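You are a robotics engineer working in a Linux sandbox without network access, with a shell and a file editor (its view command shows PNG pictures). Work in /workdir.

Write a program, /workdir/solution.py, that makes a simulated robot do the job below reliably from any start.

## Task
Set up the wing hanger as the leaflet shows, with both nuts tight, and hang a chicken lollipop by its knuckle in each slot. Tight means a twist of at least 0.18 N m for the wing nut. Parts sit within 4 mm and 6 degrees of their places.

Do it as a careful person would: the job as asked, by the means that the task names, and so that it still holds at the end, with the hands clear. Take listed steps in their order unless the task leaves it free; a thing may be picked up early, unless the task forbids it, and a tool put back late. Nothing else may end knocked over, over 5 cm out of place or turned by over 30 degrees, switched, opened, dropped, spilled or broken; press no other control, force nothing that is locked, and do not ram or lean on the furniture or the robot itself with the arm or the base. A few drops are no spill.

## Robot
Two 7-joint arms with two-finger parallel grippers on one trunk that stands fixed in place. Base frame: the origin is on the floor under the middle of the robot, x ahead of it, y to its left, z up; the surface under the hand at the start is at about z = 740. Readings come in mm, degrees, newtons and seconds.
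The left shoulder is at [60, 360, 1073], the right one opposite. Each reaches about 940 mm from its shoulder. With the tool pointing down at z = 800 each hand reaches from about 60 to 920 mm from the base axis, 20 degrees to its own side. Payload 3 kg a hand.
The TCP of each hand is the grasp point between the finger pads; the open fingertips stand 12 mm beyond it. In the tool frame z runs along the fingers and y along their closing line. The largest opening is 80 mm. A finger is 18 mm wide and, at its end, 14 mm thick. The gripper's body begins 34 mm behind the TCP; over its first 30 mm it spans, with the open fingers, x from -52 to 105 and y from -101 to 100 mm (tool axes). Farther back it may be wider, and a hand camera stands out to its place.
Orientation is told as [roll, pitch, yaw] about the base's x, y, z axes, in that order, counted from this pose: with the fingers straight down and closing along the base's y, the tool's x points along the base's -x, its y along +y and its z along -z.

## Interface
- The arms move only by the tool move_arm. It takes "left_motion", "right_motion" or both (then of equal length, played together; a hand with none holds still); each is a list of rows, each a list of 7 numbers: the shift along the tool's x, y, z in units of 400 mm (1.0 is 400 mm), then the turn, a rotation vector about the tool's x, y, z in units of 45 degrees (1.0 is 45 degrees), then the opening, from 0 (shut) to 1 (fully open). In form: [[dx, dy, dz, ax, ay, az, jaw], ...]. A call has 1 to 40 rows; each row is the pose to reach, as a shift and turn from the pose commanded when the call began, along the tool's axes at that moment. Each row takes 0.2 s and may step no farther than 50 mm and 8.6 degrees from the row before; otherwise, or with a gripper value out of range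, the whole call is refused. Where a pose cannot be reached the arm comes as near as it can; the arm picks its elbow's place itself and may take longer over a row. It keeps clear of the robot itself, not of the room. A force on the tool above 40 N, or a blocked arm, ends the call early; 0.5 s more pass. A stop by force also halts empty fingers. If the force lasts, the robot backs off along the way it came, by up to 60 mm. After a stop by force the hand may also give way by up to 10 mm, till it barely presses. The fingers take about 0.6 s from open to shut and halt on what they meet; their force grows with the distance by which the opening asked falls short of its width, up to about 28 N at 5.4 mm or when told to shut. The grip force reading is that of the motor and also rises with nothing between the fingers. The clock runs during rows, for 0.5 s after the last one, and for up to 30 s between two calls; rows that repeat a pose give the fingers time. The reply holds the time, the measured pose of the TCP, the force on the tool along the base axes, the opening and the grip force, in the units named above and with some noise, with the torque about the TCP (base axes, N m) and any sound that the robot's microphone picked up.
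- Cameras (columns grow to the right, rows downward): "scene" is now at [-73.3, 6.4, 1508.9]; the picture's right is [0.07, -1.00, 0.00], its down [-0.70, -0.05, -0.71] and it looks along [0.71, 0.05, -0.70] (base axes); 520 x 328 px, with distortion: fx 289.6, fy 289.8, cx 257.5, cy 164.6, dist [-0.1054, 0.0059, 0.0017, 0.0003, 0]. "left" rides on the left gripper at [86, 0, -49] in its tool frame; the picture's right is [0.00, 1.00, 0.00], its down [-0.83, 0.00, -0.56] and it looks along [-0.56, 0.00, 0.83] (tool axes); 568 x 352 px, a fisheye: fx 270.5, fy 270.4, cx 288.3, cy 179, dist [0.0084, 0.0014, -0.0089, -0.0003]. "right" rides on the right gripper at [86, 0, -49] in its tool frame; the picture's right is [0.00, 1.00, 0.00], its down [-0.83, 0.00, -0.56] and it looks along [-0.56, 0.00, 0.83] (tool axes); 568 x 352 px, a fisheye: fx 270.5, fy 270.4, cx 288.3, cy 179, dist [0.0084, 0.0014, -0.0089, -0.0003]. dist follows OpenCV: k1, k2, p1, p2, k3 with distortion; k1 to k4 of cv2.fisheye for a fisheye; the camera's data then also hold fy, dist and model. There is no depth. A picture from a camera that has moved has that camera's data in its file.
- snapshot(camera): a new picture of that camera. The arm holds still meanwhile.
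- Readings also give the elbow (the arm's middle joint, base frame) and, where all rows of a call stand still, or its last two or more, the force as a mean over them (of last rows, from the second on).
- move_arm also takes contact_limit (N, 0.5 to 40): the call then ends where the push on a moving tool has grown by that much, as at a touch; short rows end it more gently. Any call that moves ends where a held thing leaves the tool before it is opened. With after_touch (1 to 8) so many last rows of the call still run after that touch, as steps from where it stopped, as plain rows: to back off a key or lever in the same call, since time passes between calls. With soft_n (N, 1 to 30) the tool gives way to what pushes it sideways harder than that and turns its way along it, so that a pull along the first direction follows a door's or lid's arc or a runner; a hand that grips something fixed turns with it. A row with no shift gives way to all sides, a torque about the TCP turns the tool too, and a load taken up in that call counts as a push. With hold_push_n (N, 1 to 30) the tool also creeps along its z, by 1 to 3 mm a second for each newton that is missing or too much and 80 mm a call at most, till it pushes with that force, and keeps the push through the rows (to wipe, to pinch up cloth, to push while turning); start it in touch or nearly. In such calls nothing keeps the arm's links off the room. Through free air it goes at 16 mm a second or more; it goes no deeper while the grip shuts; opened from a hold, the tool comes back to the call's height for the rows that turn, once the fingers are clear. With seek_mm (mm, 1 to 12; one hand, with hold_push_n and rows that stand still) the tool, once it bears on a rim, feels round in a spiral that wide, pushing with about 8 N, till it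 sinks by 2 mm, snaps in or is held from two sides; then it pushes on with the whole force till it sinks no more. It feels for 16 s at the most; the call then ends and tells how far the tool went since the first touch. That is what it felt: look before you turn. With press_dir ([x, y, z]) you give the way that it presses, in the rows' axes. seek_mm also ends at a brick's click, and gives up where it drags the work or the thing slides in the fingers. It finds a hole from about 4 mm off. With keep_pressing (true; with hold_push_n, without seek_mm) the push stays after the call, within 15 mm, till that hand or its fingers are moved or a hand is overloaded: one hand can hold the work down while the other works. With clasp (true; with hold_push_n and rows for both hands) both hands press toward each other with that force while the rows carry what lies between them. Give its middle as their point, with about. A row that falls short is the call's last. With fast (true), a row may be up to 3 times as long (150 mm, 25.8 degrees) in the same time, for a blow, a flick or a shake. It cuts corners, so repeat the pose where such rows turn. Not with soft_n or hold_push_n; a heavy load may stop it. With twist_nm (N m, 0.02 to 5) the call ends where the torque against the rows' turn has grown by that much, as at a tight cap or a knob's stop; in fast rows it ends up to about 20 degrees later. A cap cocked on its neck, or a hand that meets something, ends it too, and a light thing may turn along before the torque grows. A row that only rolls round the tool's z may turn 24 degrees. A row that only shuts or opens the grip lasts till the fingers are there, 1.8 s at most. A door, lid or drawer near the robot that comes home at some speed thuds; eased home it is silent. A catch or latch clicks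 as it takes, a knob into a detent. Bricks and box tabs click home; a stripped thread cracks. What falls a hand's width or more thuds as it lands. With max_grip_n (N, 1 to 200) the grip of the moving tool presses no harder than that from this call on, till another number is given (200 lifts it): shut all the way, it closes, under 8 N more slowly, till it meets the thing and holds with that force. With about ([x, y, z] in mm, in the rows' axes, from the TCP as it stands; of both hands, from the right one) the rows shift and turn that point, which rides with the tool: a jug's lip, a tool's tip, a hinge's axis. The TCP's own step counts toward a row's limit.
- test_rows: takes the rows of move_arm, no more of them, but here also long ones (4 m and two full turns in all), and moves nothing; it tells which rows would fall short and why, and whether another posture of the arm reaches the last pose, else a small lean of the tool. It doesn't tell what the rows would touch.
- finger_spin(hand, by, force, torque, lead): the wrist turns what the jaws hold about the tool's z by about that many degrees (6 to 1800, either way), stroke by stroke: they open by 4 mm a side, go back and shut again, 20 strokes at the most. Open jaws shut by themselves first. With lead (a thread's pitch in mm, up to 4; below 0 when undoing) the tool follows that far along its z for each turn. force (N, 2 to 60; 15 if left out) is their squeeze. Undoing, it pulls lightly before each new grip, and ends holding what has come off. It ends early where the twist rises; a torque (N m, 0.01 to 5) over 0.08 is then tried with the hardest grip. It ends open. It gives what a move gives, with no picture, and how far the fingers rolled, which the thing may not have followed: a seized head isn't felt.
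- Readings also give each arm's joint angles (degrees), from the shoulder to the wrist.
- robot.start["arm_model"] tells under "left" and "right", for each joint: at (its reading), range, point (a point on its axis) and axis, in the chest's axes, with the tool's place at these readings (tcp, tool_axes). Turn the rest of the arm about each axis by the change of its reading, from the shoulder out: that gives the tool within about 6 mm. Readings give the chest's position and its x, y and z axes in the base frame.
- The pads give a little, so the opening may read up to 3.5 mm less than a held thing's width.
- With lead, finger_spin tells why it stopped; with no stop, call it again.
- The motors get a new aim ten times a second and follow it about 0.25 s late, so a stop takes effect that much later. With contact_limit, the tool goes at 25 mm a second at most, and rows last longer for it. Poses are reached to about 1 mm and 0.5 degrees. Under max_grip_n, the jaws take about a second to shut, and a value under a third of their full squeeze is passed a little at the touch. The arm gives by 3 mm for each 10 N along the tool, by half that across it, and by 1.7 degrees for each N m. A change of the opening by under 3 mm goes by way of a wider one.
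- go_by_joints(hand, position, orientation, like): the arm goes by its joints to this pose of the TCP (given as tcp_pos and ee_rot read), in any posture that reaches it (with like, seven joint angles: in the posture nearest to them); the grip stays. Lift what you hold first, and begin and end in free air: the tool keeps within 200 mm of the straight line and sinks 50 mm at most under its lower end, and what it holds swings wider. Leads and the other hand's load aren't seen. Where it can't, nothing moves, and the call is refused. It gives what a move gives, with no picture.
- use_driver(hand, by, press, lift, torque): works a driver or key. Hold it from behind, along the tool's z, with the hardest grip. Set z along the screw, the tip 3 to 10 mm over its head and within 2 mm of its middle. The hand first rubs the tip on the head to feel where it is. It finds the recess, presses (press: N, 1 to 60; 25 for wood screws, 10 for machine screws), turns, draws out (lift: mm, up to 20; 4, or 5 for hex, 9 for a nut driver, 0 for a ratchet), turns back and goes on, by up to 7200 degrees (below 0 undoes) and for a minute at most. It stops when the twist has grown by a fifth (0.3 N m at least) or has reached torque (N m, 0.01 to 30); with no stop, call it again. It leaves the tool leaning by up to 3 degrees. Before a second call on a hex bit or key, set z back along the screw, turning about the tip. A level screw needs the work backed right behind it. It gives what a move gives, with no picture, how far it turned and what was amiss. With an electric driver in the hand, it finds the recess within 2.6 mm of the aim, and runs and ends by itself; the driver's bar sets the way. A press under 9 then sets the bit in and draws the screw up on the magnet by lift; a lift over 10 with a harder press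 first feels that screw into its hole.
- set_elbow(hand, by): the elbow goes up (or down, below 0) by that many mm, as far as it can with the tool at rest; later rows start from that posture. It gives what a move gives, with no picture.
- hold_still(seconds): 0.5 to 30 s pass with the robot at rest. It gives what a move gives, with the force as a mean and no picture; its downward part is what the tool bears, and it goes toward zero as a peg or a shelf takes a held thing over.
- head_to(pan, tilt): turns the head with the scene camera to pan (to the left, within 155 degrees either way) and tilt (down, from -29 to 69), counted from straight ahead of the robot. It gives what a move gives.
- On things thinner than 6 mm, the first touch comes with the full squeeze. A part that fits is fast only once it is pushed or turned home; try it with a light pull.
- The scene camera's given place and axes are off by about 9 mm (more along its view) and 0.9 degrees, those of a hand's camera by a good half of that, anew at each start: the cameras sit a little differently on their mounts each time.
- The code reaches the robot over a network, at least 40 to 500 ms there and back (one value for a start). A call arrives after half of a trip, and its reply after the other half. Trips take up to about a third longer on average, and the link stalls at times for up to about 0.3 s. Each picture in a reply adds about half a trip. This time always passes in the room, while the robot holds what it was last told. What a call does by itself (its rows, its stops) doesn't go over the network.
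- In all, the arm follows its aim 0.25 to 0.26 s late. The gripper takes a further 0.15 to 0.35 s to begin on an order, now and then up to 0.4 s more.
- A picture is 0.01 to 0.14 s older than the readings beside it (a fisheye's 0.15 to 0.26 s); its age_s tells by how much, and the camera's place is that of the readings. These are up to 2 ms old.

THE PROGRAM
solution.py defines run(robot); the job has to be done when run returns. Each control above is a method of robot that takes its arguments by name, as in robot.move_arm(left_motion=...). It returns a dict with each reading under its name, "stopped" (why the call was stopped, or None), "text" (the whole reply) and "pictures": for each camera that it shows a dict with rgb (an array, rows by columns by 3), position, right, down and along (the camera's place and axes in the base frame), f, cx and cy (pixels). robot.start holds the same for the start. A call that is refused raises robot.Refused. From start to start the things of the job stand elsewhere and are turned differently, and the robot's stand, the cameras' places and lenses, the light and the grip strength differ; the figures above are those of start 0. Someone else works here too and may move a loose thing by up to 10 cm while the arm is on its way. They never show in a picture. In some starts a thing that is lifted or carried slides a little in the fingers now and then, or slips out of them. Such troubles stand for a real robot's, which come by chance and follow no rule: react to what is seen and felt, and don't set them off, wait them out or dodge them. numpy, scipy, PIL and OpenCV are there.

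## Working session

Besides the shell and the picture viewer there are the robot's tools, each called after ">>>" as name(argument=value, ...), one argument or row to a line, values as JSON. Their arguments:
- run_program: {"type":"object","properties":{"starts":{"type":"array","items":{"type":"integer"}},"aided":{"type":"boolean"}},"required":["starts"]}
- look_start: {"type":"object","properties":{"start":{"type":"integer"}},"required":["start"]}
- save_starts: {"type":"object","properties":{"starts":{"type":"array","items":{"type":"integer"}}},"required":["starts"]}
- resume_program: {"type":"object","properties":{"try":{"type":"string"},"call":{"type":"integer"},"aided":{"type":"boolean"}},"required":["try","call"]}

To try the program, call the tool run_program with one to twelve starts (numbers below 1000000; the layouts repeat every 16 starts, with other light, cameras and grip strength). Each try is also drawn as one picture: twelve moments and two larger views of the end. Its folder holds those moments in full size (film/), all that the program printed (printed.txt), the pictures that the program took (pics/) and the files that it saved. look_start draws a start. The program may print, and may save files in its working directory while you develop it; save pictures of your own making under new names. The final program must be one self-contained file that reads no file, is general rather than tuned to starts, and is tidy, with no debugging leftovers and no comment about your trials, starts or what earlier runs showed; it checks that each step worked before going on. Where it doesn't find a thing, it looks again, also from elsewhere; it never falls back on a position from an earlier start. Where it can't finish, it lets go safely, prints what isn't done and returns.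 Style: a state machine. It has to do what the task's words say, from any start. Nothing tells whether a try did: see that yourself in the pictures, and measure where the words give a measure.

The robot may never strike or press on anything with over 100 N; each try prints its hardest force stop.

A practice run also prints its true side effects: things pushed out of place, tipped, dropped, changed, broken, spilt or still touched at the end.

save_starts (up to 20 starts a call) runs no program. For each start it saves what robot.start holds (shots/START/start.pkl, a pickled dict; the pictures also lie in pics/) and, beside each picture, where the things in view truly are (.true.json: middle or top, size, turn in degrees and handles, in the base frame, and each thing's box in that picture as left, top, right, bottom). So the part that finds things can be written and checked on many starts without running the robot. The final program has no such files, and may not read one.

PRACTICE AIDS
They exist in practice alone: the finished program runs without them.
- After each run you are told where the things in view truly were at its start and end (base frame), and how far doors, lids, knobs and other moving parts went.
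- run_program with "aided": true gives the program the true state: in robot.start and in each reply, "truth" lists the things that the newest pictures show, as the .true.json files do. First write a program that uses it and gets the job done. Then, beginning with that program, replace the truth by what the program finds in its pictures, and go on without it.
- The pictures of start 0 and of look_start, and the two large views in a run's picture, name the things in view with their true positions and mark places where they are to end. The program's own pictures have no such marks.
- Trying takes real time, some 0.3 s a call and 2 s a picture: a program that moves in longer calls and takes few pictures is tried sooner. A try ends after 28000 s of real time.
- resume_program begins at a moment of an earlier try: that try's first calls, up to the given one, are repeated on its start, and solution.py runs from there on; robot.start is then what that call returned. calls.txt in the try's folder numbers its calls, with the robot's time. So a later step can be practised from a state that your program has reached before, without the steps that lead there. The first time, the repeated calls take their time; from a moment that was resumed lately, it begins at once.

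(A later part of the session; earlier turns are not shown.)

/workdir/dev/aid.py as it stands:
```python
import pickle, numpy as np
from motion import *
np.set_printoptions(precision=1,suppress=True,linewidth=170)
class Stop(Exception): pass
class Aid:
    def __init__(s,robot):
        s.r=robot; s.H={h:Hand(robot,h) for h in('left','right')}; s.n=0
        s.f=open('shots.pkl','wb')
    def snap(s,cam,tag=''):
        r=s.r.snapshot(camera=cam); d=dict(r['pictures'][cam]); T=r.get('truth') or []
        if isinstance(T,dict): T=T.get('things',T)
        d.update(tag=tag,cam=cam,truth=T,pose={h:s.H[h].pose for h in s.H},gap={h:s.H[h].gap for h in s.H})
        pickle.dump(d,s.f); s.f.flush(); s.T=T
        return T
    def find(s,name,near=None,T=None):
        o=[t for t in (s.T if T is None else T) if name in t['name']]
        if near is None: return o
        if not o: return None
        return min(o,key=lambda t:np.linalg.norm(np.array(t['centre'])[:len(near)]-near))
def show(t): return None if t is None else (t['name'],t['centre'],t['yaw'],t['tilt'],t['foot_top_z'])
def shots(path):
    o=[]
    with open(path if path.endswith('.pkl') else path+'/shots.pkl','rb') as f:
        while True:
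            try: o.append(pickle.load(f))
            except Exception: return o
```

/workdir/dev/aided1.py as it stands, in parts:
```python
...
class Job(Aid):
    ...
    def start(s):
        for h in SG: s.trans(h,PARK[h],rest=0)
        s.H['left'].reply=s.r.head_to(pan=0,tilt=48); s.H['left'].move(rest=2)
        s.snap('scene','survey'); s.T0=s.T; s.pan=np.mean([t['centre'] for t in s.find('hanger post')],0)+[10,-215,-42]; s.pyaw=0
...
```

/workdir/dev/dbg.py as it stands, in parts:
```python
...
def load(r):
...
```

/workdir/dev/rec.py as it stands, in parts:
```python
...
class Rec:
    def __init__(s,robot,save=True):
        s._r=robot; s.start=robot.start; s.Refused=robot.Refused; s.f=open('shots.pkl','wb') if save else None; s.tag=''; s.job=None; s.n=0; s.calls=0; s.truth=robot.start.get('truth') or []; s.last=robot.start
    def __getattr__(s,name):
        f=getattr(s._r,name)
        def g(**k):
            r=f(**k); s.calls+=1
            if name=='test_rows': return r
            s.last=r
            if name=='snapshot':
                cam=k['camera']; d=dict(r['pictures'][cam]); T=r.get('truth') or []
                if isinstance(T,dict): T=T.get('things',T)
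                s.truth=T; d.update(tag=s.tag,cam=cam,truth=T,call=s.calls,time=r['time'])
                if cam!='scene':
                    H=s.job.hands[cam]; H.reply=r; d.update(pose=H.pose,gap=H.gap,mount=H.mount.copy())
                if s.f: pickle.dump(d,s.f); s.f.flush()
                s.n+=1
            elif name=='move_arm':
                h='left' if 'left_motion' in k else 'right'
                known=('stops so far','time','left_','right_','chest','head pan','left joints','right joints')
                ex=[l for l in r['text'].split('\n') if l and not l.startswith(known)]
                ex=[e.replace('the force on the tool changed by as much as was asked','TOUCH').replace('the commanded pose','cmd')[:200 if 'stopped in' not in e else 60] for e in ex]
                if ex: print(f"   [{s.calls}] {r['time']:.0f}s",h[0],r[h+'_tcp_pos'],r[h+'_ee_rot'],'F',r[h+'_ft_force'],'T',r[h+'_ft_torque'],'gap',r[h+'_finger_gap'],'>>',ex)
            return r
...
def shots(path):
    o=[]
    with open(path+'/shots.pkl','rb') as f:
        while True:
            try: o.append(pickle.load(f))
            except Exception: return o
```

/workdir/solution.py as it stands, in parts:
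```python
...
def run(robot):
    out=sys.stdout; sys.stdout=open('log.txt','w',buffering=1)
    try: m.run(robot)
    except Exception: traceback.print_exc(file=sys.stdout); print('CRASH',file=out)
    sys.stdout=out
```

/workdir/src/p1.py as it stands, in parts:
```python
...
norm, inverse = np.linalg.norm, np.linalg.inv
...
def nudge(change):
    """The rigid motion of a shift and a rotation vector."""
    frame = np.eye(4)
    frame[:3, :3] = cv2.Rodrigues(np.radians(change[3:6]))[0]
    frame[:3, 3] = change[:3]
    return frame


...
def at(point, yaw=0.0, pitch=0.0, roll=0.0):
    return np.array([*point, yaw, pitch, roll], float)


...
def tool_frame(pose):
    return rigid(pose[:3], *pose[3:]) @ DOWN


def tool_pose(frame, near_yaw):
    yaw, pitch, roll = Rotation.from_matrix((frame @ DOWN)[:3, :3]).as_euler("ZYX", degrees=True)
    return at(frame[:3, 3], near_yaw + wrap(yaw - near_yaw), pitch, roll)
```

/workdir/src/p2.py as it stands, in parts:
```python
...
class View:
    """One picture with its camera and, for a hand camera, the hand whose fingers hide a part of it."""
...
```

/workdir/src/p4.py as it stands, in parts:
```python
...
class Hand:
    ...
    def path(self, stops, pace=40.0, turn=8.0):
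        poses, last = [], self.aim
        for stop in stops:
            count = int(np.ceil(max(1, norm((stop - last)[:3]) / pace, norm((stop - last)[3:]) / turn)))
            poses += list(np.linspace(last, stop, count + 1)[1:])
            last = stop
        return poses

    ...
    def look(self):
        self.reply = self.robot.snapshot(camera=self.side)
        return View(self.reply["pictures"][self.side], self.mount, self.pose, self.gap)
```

>>> run_program(
  starts=[16,18,19,25,30,31,21,26],
  aided=true,
)

```text
start 16: the program ran to its end; ended at 9 s after 5 calls; force stops 0; side effects: none; picture: runs/015_start16/film.png
truly, at the start (base frame, mm): hanger post middle [685.0, 275.0, 808.0], turned -90.0 degrees; hanger post middle [755.0, 275.0, 808.0], turned -90.0 degrees; slotted rail middle [580.0, 100.0, 761.0], turned -90.0 degrees; chicken lollipop middle [603.0, -252.0, 796.0], turned 78.0 degrees; chicken lollipop middle [629.0, -311.0, 792.0], turned 30.0 degrees; chicken lollipop middle [704.0, -250.0, 796.0], turned -90.0 degrees; chicken lollipop middle [735.0, -349.0, 782.0], turned -114.0 degrees; chicken lollipop middle [584.0, -121.0, 792.0], turned -141.0 degrees; chicken lollipop middle [637.0, -180.0, 796.0], turned -90.0 degrees; chicken lollipop middle [704.0, -180.0, 796.0], turned -90.0 degrees; chicken lollipop middle [775.0, -227.0, 796.0], turned -87.0 degrees; wing nut middle [542.0, 283.0, 760.0], turned -149.0 degrees; wing nut middle [615.0, 459.0, 747.0], turned 179.0 degrees; steel dish middle [670.0, -215.0, 756.0], turned -90.0 degrees; yellow prep board middle [670.0, 60.0, 755.0], turned -90.0 degrees; drip pan middle [730.0, 60.0, 766.0], turned -90.0 degrees
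truly, at the end (base frame, mm): hanger post middle [685.0, 275.0, 808.0], turned -90.0 degrees; hanger post middle [755.0, 275.0, 808.0], turned -90.0 degrees; slotted rail middle [580.0, 100.0, 761.0], turned -90.0 degrees; chicken lollipop middle [603.0, -252.0, 796.0], turned 78.0 degrees; chicken lollipop middle [629.0, -311.0, 792.0], turned 30.0 degrees; chicken lollipop middle [704.0, -250.0, 796.0], turned -90.0 degrees; chicken lollipop middle [735.0, -349.0, 782.0], turned -114.0 degrees; chicken lollipop middle [584.0, -121.0, 792.0], turned -141.0 degrees; chicken lollipop middle [637.0, -180.0, 796.0], turned -90.0 degrees; chicken lollipop middle [704.0, -180.0, 796.0], turned -90.0 degrees; chicken lollipop middle [775.0, -227.0, 796.0], turned -87.0 degrees; wing nut middle [542.0, 283.0, 760.0], turned -149.0 degrees; wing nut middle [615.0, 459.0, 747.0], turned 179.0 degrees
CRASH

start 18: the program ran to its end; ended at 9 s after 5 calls; force stops 0; side effects: none; picture: runs/015_start18/film.png
truly, at the start (base frame, mm): hanger post middle [635.0, 175.0, 808.0], turned -90.0 degrees; hanger post middle [705.0, 175.0, 808.0], turned -90.0 degrees; slotted rail middle [522.0, -42.0, 761.0], turned 86.0 degrees; chicken lollipop middle [501.0, -444.0, 782.0], turned -100.0 degrees; chicken lollipop middle [605.0, -512.0, 754.0], turned -36.0 degrees; chicken lollipop middle [654.0, -350.0, 796.0], turned -90.0 degrees; chicken lollipop middle [902.0, -427.0, 754.0], turned -38.0 degrees; chicken lollipop middle [520.0, -280.0, 796.0], turned -90.0 degrees; chicken lollipop middle [587.0, -280.0, 796.0], turned -90.0 degrees; chicken lollipop middle [648.0, -222.0, 792.0], turned -172.0 degrees; chicken lollipop middle [706.0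, -283.0, 796.0], turned 172.0 degrees; wing nut middle [514.0, 159.0, 760.0], turned -160.0 degrees; wing nut middle [461.0, 263.0, 760.0], turned 24.0 degrees; steel dish middle [620.0, -315.0, 756.0], turned -90.0 degrees; drip pan middle [680.0, -40.0, 766.0], turned -90.0 degrees; yellow prep board middle [620.0, -40.0, 755.0], turned -90.0 degrees
truly, at the end (base frame, mm): hanger post middle [635.0, 175.0, 808.0], turned -90.0 degrees; hanger post middle [705.0, 175.0, 808.0], turned -90.0 degrees; slotted rail middle [522.0, -42.0, 761.0], turned 86.0 degrees; chicken lollipop middle [501.0, -444.0, 782.0], turned -100.0 degrees; chicken lollipop middle [605.0, -512.0, 754.0], turned -36.0 degrees; chicken lollipop middle [654.0, -350.0, 796.0], turned -90.0 degrees; chicken lollipop middle [902.0, -427.0, 754.0], turned -38.0 degrees; chicken lollipop middle [520.0, -280.0, 796.0], turned -90.0 degrees; chicken lollipop middle [587.0, -280.0, 796.0], turned -90.0 degrees; chicken lollipop middle [648.0, -222.0, 792.0], turned -172.0 degrees; chicken lollipop middle [706.0, -283.0, 796.0], turned 172.0 degrees; wing nut middle [514.0, 159.0, 760.0], turned -160.0 degrees; wing nut middle [461.0, 263.0, 760.0], turned 24.0 degrees; steel dish middle [620.0, -315.0, 756.0], turned -90.0 degrees
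CRASH

start 19: the program ran to its end; ended at 7 s after 5 calls; force stops 0; side effects: none; picture: runs/015_start19/film.png
truly, at the start (base frame, mm): hanger post middle [685.0, 225.0, 808.0], turned -90.0 degrees; hanger post middle [755.0, 225.0, 808.0], turned -90.0 degrees; slotted rail middle [580.0, 50.0, 761.0], turned -90.0 degrees; chicken lollipop middle [574.0, -362.0, 792.0], turned -45.0 degrees; chicken lollipop middle [637.0, -300.0, 796.0], turned -90.0 degrees; chicken lollipop middle [715.0, -358.0, 792.0], turned -137.0 degrees; chicken lollipop middle [787.0, -360.0, 792.0], turned -78.0 degrees; chicken lollipop middle [570.0, -230.0, 796.0], turned -90.0 degrees; chicken lollipop middle [599.0, -156.0, 792.0], turned 171.0 degrees; chicken lollipop middle [684.0, -220.0, 796.0], turned 149.0 degrees; chicken lollipop middle [760.0, -272.0, 796.0], turned 150.0 degrees; wing nut middle [536.0, 263.0, 760.0], turned 1.0 degrees; wing nut middle [494.0, 287.0, 750.0], turned -83.0 degrees; steel dish middle [670.0, -265.0, 756.0], turned -90.0 degrees; yellow prep board middle [670.0, 10.0, 755.0], turned -90.0 degrees; drip pan middle [730.0, 10.0, 766.0], turned -90.0 degrees
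truly, at the end (base frame, mm): hanger post middle [685.0, 225.0, 808.0], turned -90.0 degrees; hanger post middle [755.0, 225.0, 808.0], turned -90.0 degrees; slotted rail middle [580.0, 50.0, 761.0], turned -90.0 degrees; chicken lollipop middle [574.0, -362.0, 792.0], turned -45.0 degrees; chicken lollipop middle [637.0, -300.0, 796.0], turned -90.0 degrees; chicken lollipop middle [715.0, -358.0, 792.0], turned -137.0 degrees; chicken lollipop middle [787.0, -360.0, 792.0], turned -78.0 degrees; chicken lollipop middle [570.0, -230.0, 796.0], turned -90.0 degrees; chicken lollipop middle [599.0, -156.0, 792.0], turned 171.0 degrees; chicken lollipop middle [684.0, -220.0, 796.0], turned 149.0 degrees; chicken lollipop middle [760.0, -272.0, 796.0], turned 150.0 degrees; wing nut middle [536.0, 263.0, 760.0], turned 1.0 degrees; wing nut middle [494.0, 287.0, 750.0], turned -83.0 degrees; steel dish middle [670.0, -265.0, 756.0], turned -90.0 degrees
CRASH

start 25: the program ran to its end; ended at 7 s after 5 calls; force stops 0; side effects: none; picture: runs/015_start25/film.png
truly, at the start (base frame, mm): hanger post middle [585.0, 225.0, 808.0], turned -90.0 degrees; hanger post middle [655.0, 225.0, 808.0], turned -90.0 degrees; slotted rail middle [447.0, 72.0, 761.0], turned -75.0 degrees; chicken lollipop middle [470.0, -300.0, 796.0], turned -90.0 degrees; chicken lollipop middle [527.0, -303.0, 796.0], turned 35.0 degrees; chicken lollipop middle [604.0, -300.0, 796.0], turned -90.0 degrees; chicken lollipop middle [662.0, -281.0, 796.0], turned 147.0 degrees; chicken lollipop middle [440.0, -170.0, 792.0], turned -23.0 degrees; chicken lollipop middle [522.0, -154.0, 792.0], turned -41.0 degrees; chicken lollipop middle [604.0, -230.0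, 796.0], turned -90.0 degrees; chicken lollipop middle [729.0, -248.0, 792.0], turned -108.0 degrees; wing nut middle [395.0, 268.0, 750.0], turned -89.0 degrees; wing nut middle [470.0, 414.0, 747.0], turned 180.0 degrees; steel dish middle [570.0, -265.0, 756.0], turned -90.0 degrees; yellow prep board middle [570.0, 10.0, 755.0], turned -90.0 degrees; drip pan middle [630.0, 10.0, 766.0], turned -90.0 degrees
truly, at the end (base frame, mm): hanger post middle [585.0, 225.0, 808.0], turned -90.0 degrees; hanger post middle [655.0, 225.0, 808.0], turned -90.0 degrees; slotted rail middle [447.0, 72.0, 761.0], turned -75.0 degrees; chicken lollipop middle [470.0, -300.0, 796.0], turned -90.0 degrees; chicken lollipop middle [527.0, -303.0, 796.0], turned 35.0 degrees; chicken lollipop middle [604.0, -300.0, 796.0], turned -90.0 degrees; chicken lollipop middle [662.0, -281.0, 796.0], turned 147.0 degrees; chicken lollipop middle [440.0, -170.0, 792.0], turned -23.0 degrees; chicken lollipop middle [522.0, -154.0, 792.0], turned -41.0 degrees; chicken lollipop middle [604.0, -230.0, 796.0], turned -90.0 degrees; chicken lollipop middle [729.0, -248.0, 792.0], turned -108.0 degrees; wing nut middle [395.0, 268.0, 750.0], turned -89.0 degrees; wing nut middle [470.0, 414.0, 747.0], turned 180.0 degrees; steel dish middle [570.0, -265.0, 756.0], turned -90.0 degrees
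CRASH

start 30: the program ran to its end; ended at 8 s after 5 calls; force stops 0; side effects: none; picture: runs/015_start30/film.png
truly, at the start (base frame, mm): hanger post middle [635.0, 225.0, 808.0], turned -90.0 degrees; hanger post middle [705.0, 225.0, 808.0], turned -90.0 degrees; slotted rail middle [530.0, 50.0, 761.0], turned -90.0 degrees; chicken lollipop middle [502.0, -295.0, 796.0], turned 85.0 degrees; chicken lollipop middle [561.0, -367.0, 792.0], turned -112.0 degrees; chicken lollipop middle [667.0, -394.0, 782.0], turned -155.0 degrees; chicken lollipop middle [749.0, -358.0, 792.0], turned -34.0 degrees; chicken lollipop middle [512.0, -170.0, 792.0], turned -101.0 degrees; chicken lollipop middle [600.0, -272.0, 796.0], turned -178.0 degrees; chicken lollipop middle [653.0, -230.0, 796.0], turned -90.0 degrees; chicken lollipop middle [866.0, -236.0, 754.0], turned 93.0 degrees; wing nut middle [443.0, 222.0, 747.0], turned 89.0 degrees; wing nut middle [461.0, 373.0, 760.0], turned 110.0 degrees; steel dish middle [620.0, -265.0, 756.0], turned -90.0 degrees; drip pan middle [680.0, 10.0, 766.0], turned -90.0 degrees; yellow prep board middle [620.0, 10.0, 755.0], turned -90.0 degrees
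truly, at the end (base frame, mm): hanger post middle [635.0, 225.0, 808.0], turned -90.0 degrees; hanger post middle [705.0, 225.0, 808.0], turned -90.0 degrees; slotted rail middle [530.0, 50.0, 761.0], turned -90.0 degrees; chicken lollipop middle [502.0, -295.0, 796.0], turned 85.0 degrees; chicken lollipop middle [561.0, -367.0, 792.0], turned -112.0 degrees; chicken lollipop middle [667.0, -394.0, 782.0], turned -155.0 degrees; chicken lollipop middle [749.0, -358.0, 792.0], turned -34.0 degrees; chicken lollipop middle [512.0, -170.0, 792.0], turned -101.0 degrees; chicken lollipop middle [600.0, -272.0, 796.0], turned -178.0 degrees; chicken lollipop middle [653.0, -230.0, 796.0], turned -90.0 degrees; chicken lollipop middle [866.0, -236.0, 754.0], turned 93.0 degrees; wing nut middle [443.0, 222.0, 747.0], turned 89.0 degrees; wing nut middle [461.0, 373.0, 760.0], turned 110.0 degrees; steel dish middle [620.0, -265.0, 756.0], turned -90.0 degrees
CRASH

start 31: the program ran to its end; ended at 7 s after 5 calls; force stops 0; side effects: none; picture: runs/015_start31/film.png
truly, at the start (base frame, mm): hanger post middle [635.0, 325.0, 808.0], turned -90.0 degrees; hanger post middle [705.0, 325.0, 808.0], turned -90.0 degrees; slotted rail middle [534.0, 246.0, 761.0], turned -99.0 degrees; chicken lollipop middle [520.0, -200.0, 796.0], turned -90.0 degrees; chicken lollipop middle [587.0, -200.0, 796.0], turned -90.0 degrees; chicken lollipop middle [654.0, -200.0, 796.0], turned -90.0 degrees; chicken lollipop middle [872.0, -184.0, 754.0], turned -79.0 degrees; chicken lollipop middle [516.0, -110.0, 796.0], turned 95.0 degrees; chicken lollipop middle [618.0, -68.0, 792.0], turned 81.0 degrees; chicken lollipop middle [654.0, -130.0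, 796.0], turned -90.0 degrees; chicken lollipop middle [721.0, -130.0, 796.0], turned -90.0 degrees; wing nut middle [488.0, 427.0, 760.0], turned 32.0 degrees; wing nut middle [544.0, 506.0, 747.0], turned 174.0 degrees; steel dish middle [620.0, -165.0, 756.0], turned -90.0 degrees; yellow prep board middle [620.0, 110.0, 755.0], turned -90.0 degrees; drip pan middle [680.0, 110.0, 766.0], turned -90.0 degrees
truly, at the end (base frame, mm): hanger post middle [635.0, 325.0, 808.0], turned -90.0 degrees; hanger post middle [705.0, 325.0, 808.0], turned -90.0 degrees; slotted rail middle [534.0, 246.0, 761.0], turned -99.0 degrees; chicken lollipop middle [520.0, -200.0, 796.0], turned -90.0 degrees; chicken lollipop middle [587.0, -200.0, 796.0], turned -90.0 degrees; chicken lollipop middle [654.0, -200.0, 796.0], turned -90.0 degrees; chicken lollipop middle [872.0, -184.0, 754.0], turned -79.0 degrees; chicken lollipop middle [516.0, -110.0, 796.0], turned 95.0 degrees; chicken lollipop middle [618.0, -68.0, 792.0], turned 81.0 degrees; chicken lollipop middle [654.0, -130.0, 796.0], turned -90.0 degrees; chicken lollipop middle [721.0, -130.0, 796.0], turned -90.0 degrees; wing nut middle [488.0, 427.0, 760.0], turned 32.0 degrees; wing nut middle [544.0, 506.0, 747.0], turned 174.0 degrees; steel dish middle [620.0, -165.0, 756.0], turned -90.0 degrees
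CRASH

start 21: the program ran to its end; ended at 8 s after 5 calls; force stops 0; side effects: none; picture: runs/015_start21/film.png
truly, at the start (base frame, mm): hanger post middle [535.0, 275.0, 808.0], turned -90.0 degrees; hanger post middle [605.0, 275.0, 808.0], turned -90.0 degrees; slotted rail middle [393.0, 52.0, 761.0], turned -109.0 degrees; chicken lollipop middle [421.0, -402.0, 754.0], turned 9.0 degrees; chicken lollipop middle [539.0, -345.0, 782.0], turned -106.0 degrees; chicken lollipop middle [581.0, -239.0, 796.0], turned 27.0 degrees; chicken lollipop middle [597.0, -311.0, 792.0], turned -63.0 degrees; chicken lollipop middle [407.0, -165.0, 796.0], turned -107.0 degrees; chicken lollipop middle [487.0, -180.0, 796.0], turned -90.0 degrees; chicken lollipop middle [554.0, -180.0, 796.0], turned -90.0 degrees; chicken lollipop middle [621.0, -180.0, 796.0], turned -90.0 degrees; wing nut middle [468.0, 302.0, 760.0], turned 73.0 degrees; wing nut middle [465.0, 392.0, 760.0], turned -55.0 degrees; steel dish middle [520.0, -215.0, 756.0], turned -90.0 degrees; brown drumette middle [670.0, -388.0, 758.0], turned -176.0 degrees; yellow drumette middle [670.0, -449.0, 759.0], turned -2.0 degrees
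truly, at the end (base frame, mm): hanger post middle [535.0, 275.0, 808.0], turned -90.0 degrees; hanger post middle [605.0, 275.0, 808.0], turned -90.0 degrees; slotted rail middle [393.0, 52.0, 761.0], turned -109.0 degrees; chicken lollipop middle [421.0, -402.0, 754.0], turned 9.0 degrees; chicken lollipop middle [539.0, -345.0, 782.0], turned -106.0 degrees; chicken lollipop middle [581.0, -239.0, 796.0], turned 27.0 degrees; chicken lollipop middle [597.0, -311.0, 792.0], turned -63.0 degrees; chicken lollipop middle [407.0, -165.0, 796.0], turned -107.0 degrees; chicken lollipop middle [487.0, -180.0, 796.0], turned -90.0 degrees; chicken lollipop middle [554.0, -180.0, 796.0], turned -90.0 degrees; chicken lollipop middle [621.0, -180.0, 796.0], turned -90.0 degrees; wing nut middle [468.0, 302.0, 760.0], turned 73.0 degrees; wing nut middle [465.0, 392.0, 760.0], turned -55.0 degrees; steel dish middle [520.0, -215.0, 756.0], turned -90.0 degrees; yellow drumette middle [670.0, -449.0, 759.0], turned -2.0 degrees; brown drumette middle [670.0, -388.0, 758.0], turned -176.0 degrees
CRASH

start 26: the program ran to its end; ended at 8 s after 5 calls; force stops 0; side effects: none; picture: runs/015_start26/film.png
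truly, at the start (base frame, mm): hanger post middle [535.0, 275.0, 808.0], turned -90.0 degrees; hanger post middle [605.0, 275.0, 808.0], turned -90.0 degrees; slotted rail middle [430.0, 100.0, 761.0], turned -90.0 degrees; chicken lollipop middle [412.0, -308.0, 792.0], turned 8.0 degrees; chicken lollipop middle [499.0, -310.0, 792.0], turned 12.0 degrees; chicken lollipop middle [588.0, -398.0, 754.0], turned 137.0 degrees; chicken lollipop middle [621.0, -250.0, 796.0], turned -90.0 degrees; chicken lollipop middle [420.0, -180.0, 796.0], turned -90.0 degrees; chicken lollipop middle [487.0, -180.0, 796.0], turned -90.0 degrees; chicken lollipop middle [559.0, -222.0, 796.0], turned 87.0 degrees; chicken lollipop middle [621.0, -180.0, 796.0], turned -90.0 degrees; wing nut middle [393.0, 307.0, 760.0], turned -79.0 degrees; wing nut middle [455.0, 339.0, 760.0], turned -159.0 degrees; yellow prep board middle [520.0, 60.0, 755.0], turned -90.0 degrees; drip pan middle [580.0, 60.0, 766.0], turned -90.0 degrees; steel dish middle [520.0, -215.0, 756.0], turned -90.0 degrees
truly, at the end (base frame, mm): hanger post middle [535.0, 275.0, 808.0], turned -90.0 degrees; hanger post middle [605.0, 275.0, 808.0], turned -90.0 degrees; slotted rail middle [430.0, 100.0, 761.0], turned -90.0 degrees; chicken lollipop middle [412.0, -308.0, 792.0], turned 8.0 degrees; chicken lollipop middle [499.0, -310.0, 792.0], turned 12.0 degrees; chicken lollipop middle [588.0, -398.0, 754.0], turned 137.0 degrees; chicken lollipop middle [621.0, -250.0, 796.0], turned -90.0 degrees; chicken lollipop middle [420.0, -180.0, 796.0], turned -90.0 degrees; chicken lollipop middle [487.0, -180.0, 796.0], turned -90.0 degrees; chicken lollipop middle [559.0, -222.0, 796.0], turned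 87.0 degrees; chicken lollipop middle [621.0, -180.0, 796.0], turned -90.0 degrees; wing nut middle [393.0, 307.0, 760.0], turned -79.0 degrees; wing nut middle [455.0, 339.0, 760.0], turned -159.0 degrees; steel dish middle [520.0, -215.0, 756.0], turned -90.0 degrees; yellow drumette middle [670.0, -449.0, 759.0], turned -2.0 degrees; brown drumette middle [670.0, -388.0, 758.0], turned -176.0 degrees
CRASH
```

```bash
cd /workdir; cat runs/015_start16/log.txt
```

```text
Traceback (most recent call last):
  File "solution.py", line 5, in run
    try: m.run(robot)
         ~~~~~^^^^^^^
  File "/workdir/dev/collect.py", line 14, in run
    pan=find_pan(View(robot.snapshot(camera='scene')['pictures']['scene']),np.array([650,0,750.]),330); T0=robot.truth
                      ~~~~~~~~~~~~~~^^^^^^^^^^^^^^^^
  File "/workdir/dev/rec.py", line 16, in g
    s.truth=T; d.update(tag=s.tag,cam=cam,truth=T,call=s.calls,time=r['time'])
                                                                    ~^^^^^^^^
KeyError: 'time'
```

```bash
cd /workdir; python3 - <<'E'
s=open('src/p4.py').read()
s=s.replace('''        self.reply = self.robot.snapshot(camera=self.side)
        return View(self.reply["pictures"][self.side], self.mount, self.pose, self.gap)''','''        picture = self.robot.snapshot(camera=self.side)["pictures"][self.side]
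        return View(picture, self.mount, self.pose, self.gap)''')
open('src/p4.py','w').write(s)
s=open('dev/rec.py').read()
s=s.replace("s.last=r\n","if 'time' in r: s.last=r\n").replace("time=r['time']","time=s.last['time']").replace(" H.reply=r;","")
open('dev/rec.py','w').write(s)
E
cat > dev/mock0.py <<'E'
import sys,pickle,json,os; sys.path[:0]=['/workdir/src','/workdir/dev']
from p1 import *
from aid import shots
class Mock:
    class Refused(Exception): pass
    def __init__(s):
        s.start=pickle.load(open('/workdir/shots/8/start.pkl','rb')); s.S=shots('/workdir/runs/013_start8'); s.r=dict(s.start); s.cal=[d for d in s.S if d['tag']=='cal']; s.k={'right':0,'left':0}
    def move_arm(s,**k):
        h='left' if 'left_motion' in k else 'right'; rows=np.array(k[h+'_motion']); assert 1<=len(rows)<=40
        F=tool_frame(at(s.r[h+'_tcp_pos'],*s.r[h+'_ee_rot'][::-1])); L=F
        for r in rows:
            G=F@nudge(np.r_[r[:3]*400,r[3:6]*45]); D=inverse(L)@G; L=G
            rv=Rotation.from_matrix(D[:3,:3]).as_rotvec(degrees=True); assert norm(D[:3,3])<=50 and (norm(rv)<=8.6 or norm(rv[:2])<.01 and norm(rv)<=24),(D,rv)
        p=tool_pose(G,0); s.r=dict(s.r); s.r[h+'_tcp_pos']=list(p[:3]); s.r[h+'_ee_rot']=list(p[3:][::-1]); s.r['text']=''; s.r['time']+=.5+.2*len(rows); return s.r
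    def head_to(s,**k): return s.r
    def snapshot(s,camera):
        if camera=='scene': d=s.S[0]
        else: d=[d for d in s.cal if d['cam']==camera][s.k[camera]%7]; s.k[camera]+=1
        return {'pictures':{camera:d},'truth':s.S[0]['truth']}
if __name__=='__main__':
    os.chdir('/tmp'); import collect; m=Mock(); collect.run(m); print(m.r['time'],m.k)
E
python3 dev/mock0.py
```

```text
scene [ 7.7 14.2  0. ]
first [-15.5   2.8   0. ]
right [-0.3  0.5 -0.6] 0.034013028477410716 [-6.4 -2.5  9.9 -0.4  0.2 -0.2] [np.float64(0.86), np.float64(0.87), np.float64(0.82), np.float64(0.83), np.float64(0.83), np.float64(0.76), np.float64(0.76)]
left [0.2 0.1 0.4] -0.08347070726333426 [-0.5 -8.2 -5.3  0.4  0.1  0.4] [np.float64(0.88), np.float64(0.85), np.float64(0.84), np.float64(0.84), np.float64(0.85), np.float64(0.8), np.float64(0.76)]
120.09999999999998 {'right': 19, 'left': 23}
```

>>> run_program(
  starts=[16,18,19,25,30,31,21,26],
  aided=true,
)

```text
start 16: the program ran to its end; ended at 160 s after 91 calls; force stops 0; side effects: none; picture: runs/016_start16/film.png
truly, at the start (base frame, mm): hanger post middle [685.0, 275.0, 808.0], turned -90.0 degrees; hanger post middle [755.0, 275.0, 808.0], turned -90.0 degrees; slotted rail middle [580.0, 100.0, 761.0], turned -90.0 degrees; chicken lollipop middle [603.0, -252.0, 796.0], turned 78.0 degrees; chicken lollipop middle [629.0, -311.0, 792.0], turned 30.0 degrees; chicken lollipop middle [704.0, -250.0, 796.0], turned -90.0 degrees; chicken lollipop middle [735.0, -349.0, 782.0], turned -114.0 degrees; chicken lollipop middle [584.0, -121.0, 792.0], turned -141.0 degrees; chicken lollipop middle [637.0, -180.0, 796.0], turned -90.0 degrees; chicken lollipop middle [704.0, -180.0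, 796.0], turned -90.0 degrees; chicken lollipop middle [775.0, -227.0, 796.0], turned -87.0 degrees; wing nut middle [542.0, 283.0, 760.0], turned -149.0 degrees; wing nut middle [615.0, 459.0, 747.0], turned 179.0 degrees; steel dish middle [670.0, -215.0, 756.0], turned -90.0 degrees; yellow prep board middle [670.0, 60.0, 755.0], turned -90.0 degrees; drip pan middle [730.0, 60.0, 766.0], turned -90.0 degrees
truly, at the end (base frame, mm): hanger post middle [685.0, 275.0, 808.0], turned -90.0 degrees; hanger post middle [755.0, 275.0, 808.0], turned -90.0 degrees; slotted rail middle [580.0, 100.0, 761.0], turned -90.0 degrees; chicken lollipop middle [603.0, -252.0, 796.0], turned 78.0 degrees; chicken lollipop middle [629.0, -311.0, 792.0], turned 30.0 degrees; chicken lollipop middle [704.0, -250.0, 796.0], turned -90.0 degrees; chicken lollipop middle [735.0, -349.0, 782.0], turned -114.0 degrees; chicken lollipop middle [584.0, -121.0, 792.0], turned -141.0 degrees; chicken lollipop middle [637.0, -180.0, 796.0], turned -90.0 degrees; chicken lollipop middle [704.0, -180.0, 796.0], turned -90.0 degrees; chicken lollipop middle [775.0, -227.0, 796.0], turned -87.0 degrees; wing nut middle [542.0, 283.0, 760.0], turned -149.0 degrees; wing nut middle [615.0, 459.0, 747.0], turned 179.0 degrees

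start 18: the program ran to its end; ended at 155 s after 99 calls; force stops 0; side effects: none; picture: runs/016_start18/film.png
truly, at the start (base frame, mm): hanger post middle [635.0, 175.0, 808.0], turned -90.0 degrees; hanger post middle [705.0, 175.0, 808.0], turned -90.0 degrees; slotted rail middle [522.0, -42.0, 761.0], turned 86.0 degrees; chicken lollipop middle [501.0, -444.0, 782.0], turned -100.0 degrees; chicken lollipop middle [605.0, -512.0, 754.0], turned -36.0 degrees; chicken lollipop middle [654.0, -350.0, 796.0], turned -90.0 degrees; chicken lollipop middle [902.0, -427.0, 754.0], turned -38.0 degrees; chicken lollipop middle [520.0, -280.0, 796.0], turned -90.0 degrees; chicken lollipop middle [587.0, -280.0, 796.0], turned -90.0 degrees; chicken lollipop middle [648.0, -222.0, 792.0], turned -172.0 degrees; chicken lollipop middle [706.0, -283.0, 796.0], turned 172.0 degrees; wing nut middle [514.0, 159.0, 760.0], turned -160.0 degrees; wing nut middle [461.0, 263.0, 760.0], turned 24.0 degrees; steel dish middle [620.0, -315.0, 756.0], turned -90.0 degrees; drip pan middle [680.0, -40.0, 766.0], turned -90.0 degrees; yellow prep board middle [620.0, -40.0, 755.0], turned -90.0 degrees
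truly, at the end (base frame, mm): hanger post middle [635.0, 175.0, 808.0], turned -90.0 degrees; hanger post middle [705.0, 175.0, 808.0], turned -90.0 degrees; slotted rail middle [522.0, -42.0, 761.0], turned 86.0 degrees; chicken lollipop middle [501.0, -444.0, 782.0], turned -100.0 degrees; chicken lollipop middle [605.0, -512.0, 754.0], turned -36.0 degrees; chicken lollipop middle [654.0, -350.0, 796.0], turned -90.0 degrees; chicken lollipop middle [902.0, -427.0, 754.0], turned -38.0 degrees; chicken lollipop middle [520.0, -280.0, 796.0], turned -90.0 degrees; chicken lollipop middle [587.0, -280.0, 796.0], turned -90.0 degrees; chicken lollipop middle [648.0, -222.0, 792.0], turned -172.0 degrees; chicken lollipop middle [706.0, -283.0, 796.0], turned 172.0 degrees; wing nut middle [514.0, 159.0, 760.0], turned -160.0 degrees; wing nut middle [461.0, 263.0, 760.0], turned 24.0 degrees; steel dish middle [620.0, -315.0, 756.0], turned -90.0 degrees

start 19: the program ran to its end; ended at 165 s after 91 calls; force stops 0; side effects: none; picture: runs/016_start19/film.png
truly, at the start (base frame, mm): hanger post middle [685.0, 225.0, 808.0], turned -90.0 degrees; hanger post middle [755.0, 225.0, 808.0], turned -90.0 degrees; slotted rail middle [580.0, 50.0, 761.0], turned -90.0 degrees; chicken lollipop middle [574.0, -362.0, 792.0], turned -45.0 degrees; chicken lollipop middle [637.0, -300.0, 796.0], turned -90.0 degrees; chicken lollipop middle [715.0, -358.0, 792.0], turned -137.0 degrees; chicken lollipop middle [787.0, -360.0, 792.0], turned -78.0 degrees; chicken lollipop middle [570.0, -230.0, 796.0], turned -90.0 degrees; chicken lollipop middle [599.0, -156.0, 792.0], turned 171.0 degrees; chicken lollipop middle [684.0, -220.0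, 796.0], turned 149.0 degrees; chicken lollipop middle [760.0, -272.0, 796.0], turned 150.0 degrees; wing nut middle [536.0, 263.0, 760.0], turned 1.0 degrees; wing nut middle [494.0, 287.0, 750.0], turned -83.0 degrees; steel dish middle [670.0, -265.0, 756.0], turned -90.0 degrees; yellow prep board middle [670.0, 10.0, 755.0], turned -90.0 degrees; drip pan middle [730.0, 10.0, 766.0], turned -90.0 degrees
truly, at the end (base frame, mm): hanger post middle [685.0, 225.0, 808.0], turned -90.0 degrees; hanger post middle [755.0, 225.0, 808.0], turned -90.0 degrees; slotted rail middle [580.0, 50.0, 761.0], turned -90.0 degrees; chicken lollipop middle [574.0, -362.0, 792.0], turned -45.0 degrees; chicken lollipop middle [637.0, -300.0, 796.0], turned -90.0 degrees; chicken lollipop middle [715.0, -358.0, 792.0], turned -137.0 degrees; chicken lollipop middle [787.0, -360.0, 792.0], turned -78.0 degrees; chicken lollipop middle [570.0, -230.0, 796.0], turned -90.0 degrees; chicken lollipop middle [599.0, -156.0, 792.0], turned 171.0 degrees; chicken lollipop middle [684.0, -220.0, 796.0], turned 149.0 degrees; chicken lollipop middle [760.0, -272.0, 796.0], turned 150.0 degrees; wing nut middle [536.0, 263.0, 760.0], turned 1.0 degrees; wing nut middle [494.0, 287.0, 750.0], turned -83.0 degrees; steel dish middle [670.0, -265.0, 756.0], turned -90.0 degrees

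start 25: the program ran to its end; ended at 164 s after 91 calls; force stops 0; side effects: none; picture: runs/016_start25/film.png
truly, at the start (base frame, mm): hanger post middle [585.0, 225.0, 808.0], turned -90.0 degrees; hanger post middle [655.0, 225.0, 808.0], turned -90.0 degrees; slotted rail middle [447.0, 72.0, 761.0], turned -75.0 degrees; chicken lollipop middle [470.0, -300.0, 796.0], turned -90.0 degrees; chicken lollipop middle [527.0, -303.0, 796.0], turned 35.0 degrees; chicken lollipop middle [604.0, -300.0, 796.0], turned -90.0 degrees; chicken lollipop middle [662.0, -281.0, 796.0], turned 147.0 degrees; chicken lollipop middle [440.0, -170.0, 792.0], turned -23.0 degrees; chicken lollipop middle [522.0, -154.0, 792.0], turned -41.0 degrees; chicken lollipop middle [604.0, -230.0, 796.0], turned -90.0 degrees; chicken lollipop middle [729.0, -248.0, 792.0], turned -108.0 degrees; wing nut middle [395.0, 268.0, 750.0], turned -89.0 degrees; wing nut middle [470.0, 414.0, 747.0], turned 180.0 degrees; steel dish middle [570.0, -265.0, 756.0], turned -90.0 degrees; yellow prep board middle [570.0, 10.0, 755.0], turned -90.0 degrees; drip pan middle [630.0, 10.0, 766.0], turned -90.0 degrees
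truly, at the end (base frame, mm): hanger post middle [585.0, 225.0, 808.0], turned -90.0 degrees; hanger post middle [655.0, 225.0, 808.0], turned -90.0 degrees; slotted rail middle [447.0, 72.0, 761.0], turned -75.0 degrees; chicken lollipop middle [470.0, -300.0, 796.0], turned -90.0 degrees; chicken lollipop middle [527.0, -303.0, 796.0], turned 35.0 degrees; chicken lollipop middle [604.0, -300.0, 796.0], turned -90.0 degrees; chicken lollipop middle [662.0, -281.0, 796.0], turned 147.0 degrees; chicken lollipop middle [440.0, -170.0, 792.0], turned -23.0 degrees; chicken lollipop middle [522.0, -154.0, 792.0], turned -41.0 degrees; chicken lollipop middle [604.0, -230.0, 796.0], turned -90.0 degrees; chicken lollipop middle [729.0, -248.0, 792.0], turned -108.0 degrees; wing nut middle [395.0, 268.0, 750.0], turned -89.0 degrees; wing nut middle [470.0, 414.0, 747.0], turned 180.0 degrees; steel dish middle [570.0, -265.0, 756.0], turned -90.0 degrees

start 30: the program ran to its end; ended at 163 s after 95 calls; force stops 0; side effects: none; picture: runs/016_start30/film.png
truly, at the start (base frame, mm): hanger post middle [635.0, 225.0, 808.0], turned -90.0 degrees; hanger post middle [705.0, 225.0, 808.0], turned -90.0 degrees; slotted rail middle [530.0, 50.0, 761.0], turned -90.0 degrees; chicken lollipop middle [502.0, -295.0, 796.0], turned 85.0 degrees; chicken lollipop middle [561.0, -367.0, 792.0], turned -112.0 degrees; chicken lollipop middle [667.0, -394.0, 782.0], turned -155.0 degrees; chicken lollipop middle [749.0, -358.0, 792.0], turned -34.0 degrees; chicken lollipop middle [512.0, -170.0, 792.0], turned -101.0 degrees; chicken lollipop middle [600.0, -272.0, 796.0], turned -178.0 degrees; chicken lollipop middle [653.0, -230.0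, 796.0], turned -90.0 degrees; chicken lollipop middle [866.0, -236.0, 754.0], turned 93.0 degrees; wing nut middle [443.0, 222.0, 747.0], turned 89.0 degrees; wing nut middle [461.0, 373.0, 760.0], turned 110.0 degrees; steel dish middle [620.0, -265.0, 756.0], turned -90.0 degrees; drip pan middle [680.0, 10.0, 766.0], turned -90.0 degrees; yellow prep board middle [620.0, 10.0, 755.0], turned -90.0 degrees
truly, at the end (base frame, mm): hanger post middle [635.0, 225.0, 808.0], turned -90.0 degrees; hanger post middle [705.0, 225.0, 808.0], turned -90.0 degrees; slotted rail middle [530.0, 50.0, 761.0], turned -90.0 degrees; chicken lollipop middle [502.0, -295.0, 796.0], turned 85.0 degrees; chicken lollipop middle [561.0, -367.0, 792.0], turned -112.0 degrees; chicken lollipop middle [667.0, -394.0, 782.0], turned -155.0 degrees; chicken lollipop middle [749.0, -358.0, 792.0], turned -34.0 degrees; chicken lollipop middle [512.0, -170.0, 792.0], turned -101.0 degrees; chicken lollipop middle [600.0, -272.0, 796.0], turned -178.0 degrees; chicken lollipop middle [653.0, -230.0, 796.0], turned -90.0 degrees; chicken lollipop middle [866.0, -236.0, 754.0], turned 93.0 degrees; wing nut middle [443.0, 222.0, 747.0], turned 89.0 degrees; wing nut middle [461.0, 373.0, 760.0], turned 110.0 degrees; steel dish middle [620.0, -265.0, 756.0], turned -90.0 degrees

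start 31: the program ran to its end; ended at 167 s after 95 calls; force stops 0; side effects: none; picture: runs/016_start31/film.png
truly, at the start (base frame, mm): hanger post middle [635.0, 325.0, 808.0], turned -90.0 degrees; hanger post middle [705.0, 325.0, 808.0], turned -90.0 degrees; slotted rail middle [534.0, 246.0, 761.0], turned -99.0 degrees; chicken lollipop middle [520.0, -200.0, 796.0], turned -90.0 degrees; chicken lollipop middle [587.0, -200.0, 796.0], turned -90.0 degrees; chicken lollipop middle [654.0, -200.0, 796.0], turned -90.0 degrees; chicken lollipop middle [872.0, -184.0, 754.0], turned -79.0 degrees; chicken lollipop middle [516.0, -110.0, 796.0], turned 95.0 degrees; chicken lollipop middle [618.0, -68.0, 792.0], turned 81.0 degrees; chicken lollipop middle [654.0, -130.0, 796.0], turned -90.0 degrees; chicken lollipop middle [721.0, -130.0, 796.0], turned -90.0 degrees; wing nut middle [488.0, 427.0, 760.0], turned 32.0 degrees; wing nut middle [544.0, 506.0, 747.0], turned 174.0 degrees; steel dish middle [620.0, -165.0, 756.0], turned -90.0 degrees; yellow prep board middle [620.0, 110.0, 755.0], turned -90.0 degrees; drip pan middle [680.0, 110.0, 766.0], turned -90.0 degrees
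truly, at the end (base frame, mm): hanger post middle [635.0, 325.0, 808.0], turned -90.0 degrees; hanger post middle [705.0, 325.0, 808.0], turned -90.0 degrees; slotted rail middle [534.0, 246.0, 761.0], turned -99.0 degrees; chicken lollipop middle [520.0, -200.0, 796.0], turned -90.0 degrees; chicken lollipop middle [587.0, -200.0, 796.0], turned -90.0 degrees; chicken lollipop middle [654.0, -200.0, 796.0], turned -90.0 degrees; chicken lollipop middle [872.0, -184.0, 754.0], turned -79.0 degrees; chicken lollipop middle [516.0, -110.0, 796.0], turned 95.0 degrees; chicken lollipop middle [618.0, -68.0, 792.0], turned 81.0 degrees; chicken lollipop middle [654.0, -130.0, 796.0], turned -90.0 degrees; chicken lollipop middle [721.0, -130.0, 796.0], turned -90.0 degrees; wing nut middle [488.0, 427.0, 760.0], turned 32.0 degrees; wing nut middle [544.0, 506.0, 747.0], turned 174.0 degrees; steel dish middle [620.0, -165.0, 756.0], turned -90.0 degrees

start 21: the program ran to its end; ended at 143 s after 95 calls; force stops 0; side effects: none; picture: runs/016_start21/film.png
truly, at the start (base frame, mm): hanger post middle [535.0, 275.0, 808.0], turned -90.0 degrees; hanger post middle [605.0, 275.0, 808.0], turned -90.0 degrees; slotted rail middle [393.0, 52.0, 761.0], turned -109.0 degrees; chicken lollipop middle [421.0, -402.0, 754.0], turned 9.0 degrees; chicken lollipop middle [539.0, -345.0, 782.0], turned -106.0 degrees; chicken lollipop middle [581.0, -239.0, 796.0], turned 27.0 degrees; chicken lollipop middle [597.0, -311.0, 792.0], turned -63.0 degrees; chicken lollipop middle [407.0, -165.0, 796.0], turned -107.0 degrees; chicken lollipop middle [487.0, -180.0, 796.0], turned -90.0 degrees; chicken lollipop middle [554.0, -180.0, 796.0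], turned -90.0 degrees; chicken lollipop middle [621.0, -180.0, 796.0], turned -90.0 degrees; wing nut middle [468.0, 302.0, 760.0], turned 73.0 degrees; wing nut middle [465.0, 392.0, 760.0], turned -55.0 degrees; steel dish middle [520.0, -215.0, 756.0], turned -90.0 degrees; brown drumette middle [670.0, -388.0, 758.0], turned -176.0 degrees; yellow drumette middle [670.0, -449.0, 759.0], turned -2.0 degrees
truly, at the end (base frame, mm): hanger post middle [535.0, 275.0, 808.0], turned -90.0 degrees; hanger post middle [605.0, 275.0, 808.0], turned -90.0 degrees; slotted rail middle [393.0, 52.0, 761.0], turned -109.0 degrees; chicken lollipop middle [421.0, -402.0, 754.0], turned 9.0 degrees; chicken lollipop middle [539.0, -345.0, 782.0], turned -106.0 degrees; chicken lollipop middle [581.0, -239.0, 796.0], turned 27.0 degrees; chicken lollipop middle [597.0, -311.0, 792.0], turned -63.0 degrees; chicken lollipop middle [407.0, -165.0, 796.0], turned -107.0 degrees; chicken lollipop middle [487.0, -180.0, 796.0], turned -90.0 degrees; chicken lollipop middle [554.0, -180.0, 796.0], turned -90.0 degrees; chicken lollipop middle [621.0, -180.0, 796.0], turned -90.0 degrees; wing nut middle [468.0, 302.0, 760.0], turned 73.0 degrees; wing nut middle [465.0, 392.0, 760.0], turned -55.0 degrees; steel dish middle [520.0, -215.0, 756.0], turned -90.0 degrees; yellow drumette middle [670.0, -449.0, 759.0], turned -2.0 degrees; brown drumette middle [670.0, -388.0, 758.0], turned -176.0 degrees

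start 26: the program ran to its end; ended at 165 s after 95 calls; force stops 0; side effects: none; picture: runs/016_start26/film.png
truly, at the start (base frame, mm): hanger post middle [535.0, 275.0, 808.0], turned -90.0 degrees; hanger post middle [605.0, 275.0, 808.0], turned -90.0 degrees; slotted rail middle [430.0, 100.0, 761.0], turned -90.0 degrees; chicken lollipop middle [412.0, -308.0, 792.0], turned 8.0 degrees; chicken lollipop middle [499.0, -310.0, 792.0], turned 12.0 degrees; chicken lollipop middle [588.0, -398.0, 754.0], turned 137.0 degrees; chicken lollipop middle [621.0, -250.0, 796.0], turned -90.0 degrees; chicken lollipop middle [420.0, -180.0, 796.0], turned -90.0 degrees; chicken lollipop middle [487.0, -180.0, 796.0], turned -90.0 degrees; chicken lollipop middle [559.0, -222.0, 796.0], turned 87.0 degrees; chicken lollipop middle [621.0, -180.0, 796.0], turned -90.0 degrees; wing nut middle [393.0, 307.0, 760.0], turned -79.0 degrees; wing nut middle [455.0, 339.0, 760.0], turned -159.0 degrees; yellow prep board middle [520.0, 60.0, 755.0], turned -90.0 degrees; drip pan middle [580.0, 60.0, 766.0], turned -90.0 degrees; steel dish middle [520.0, -215.0, 756.0], turned -90.0 degrees
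truly, at the end (base frame, mm): hanger post middle [535.0, 275.0, 808.0], turned -90.0 degrees; hanger post middle [605.0, 275.0, 808.0], turned -90.0 degrees; slotted rail middle [430.0, 100.0, 761.0], turned -90.0 degrees; chicken lollipop middle [412.0, -308.0, 792.0], turned 8.0 degrees; chicken lollipop middle [499.0, -310.0, 792.0], turned 12.0 degrees; chicken lollipop middle [588.0, -398.0, 754.0], turned 137.0 degrees; chicken lollipop middle [621.0, -250.0, 796.0], turned -90.0 degrees; chicken lollipop middle [420.0, -180.0, 796.0], turned -90.0 degrees; chicken lollipop middle [487.0, -180.0, 796.0], turned -90.0 degrees; chicken lollipop middle [559.0, -222.0, 796.0], turned 87.0 degrees; chicken lollipop middle [621.0, -180.0, 796.0], turned -90.0 degrees; wing nut middle [393.0, 307.0, 760.0], turned -79.0 degrees; wing nut middle [455.0, 339.0, 760.0], turned -159.0 degrees; steel dish middle [520.0, -215.0, 756.0], turned -90.0 degrees; yellow drumette middle [670.0, -449.0, 759.0], turned -2.0 degrees; brown drumette middle [670.0, -388.0, 758.0], turned -176.0 degrees
```

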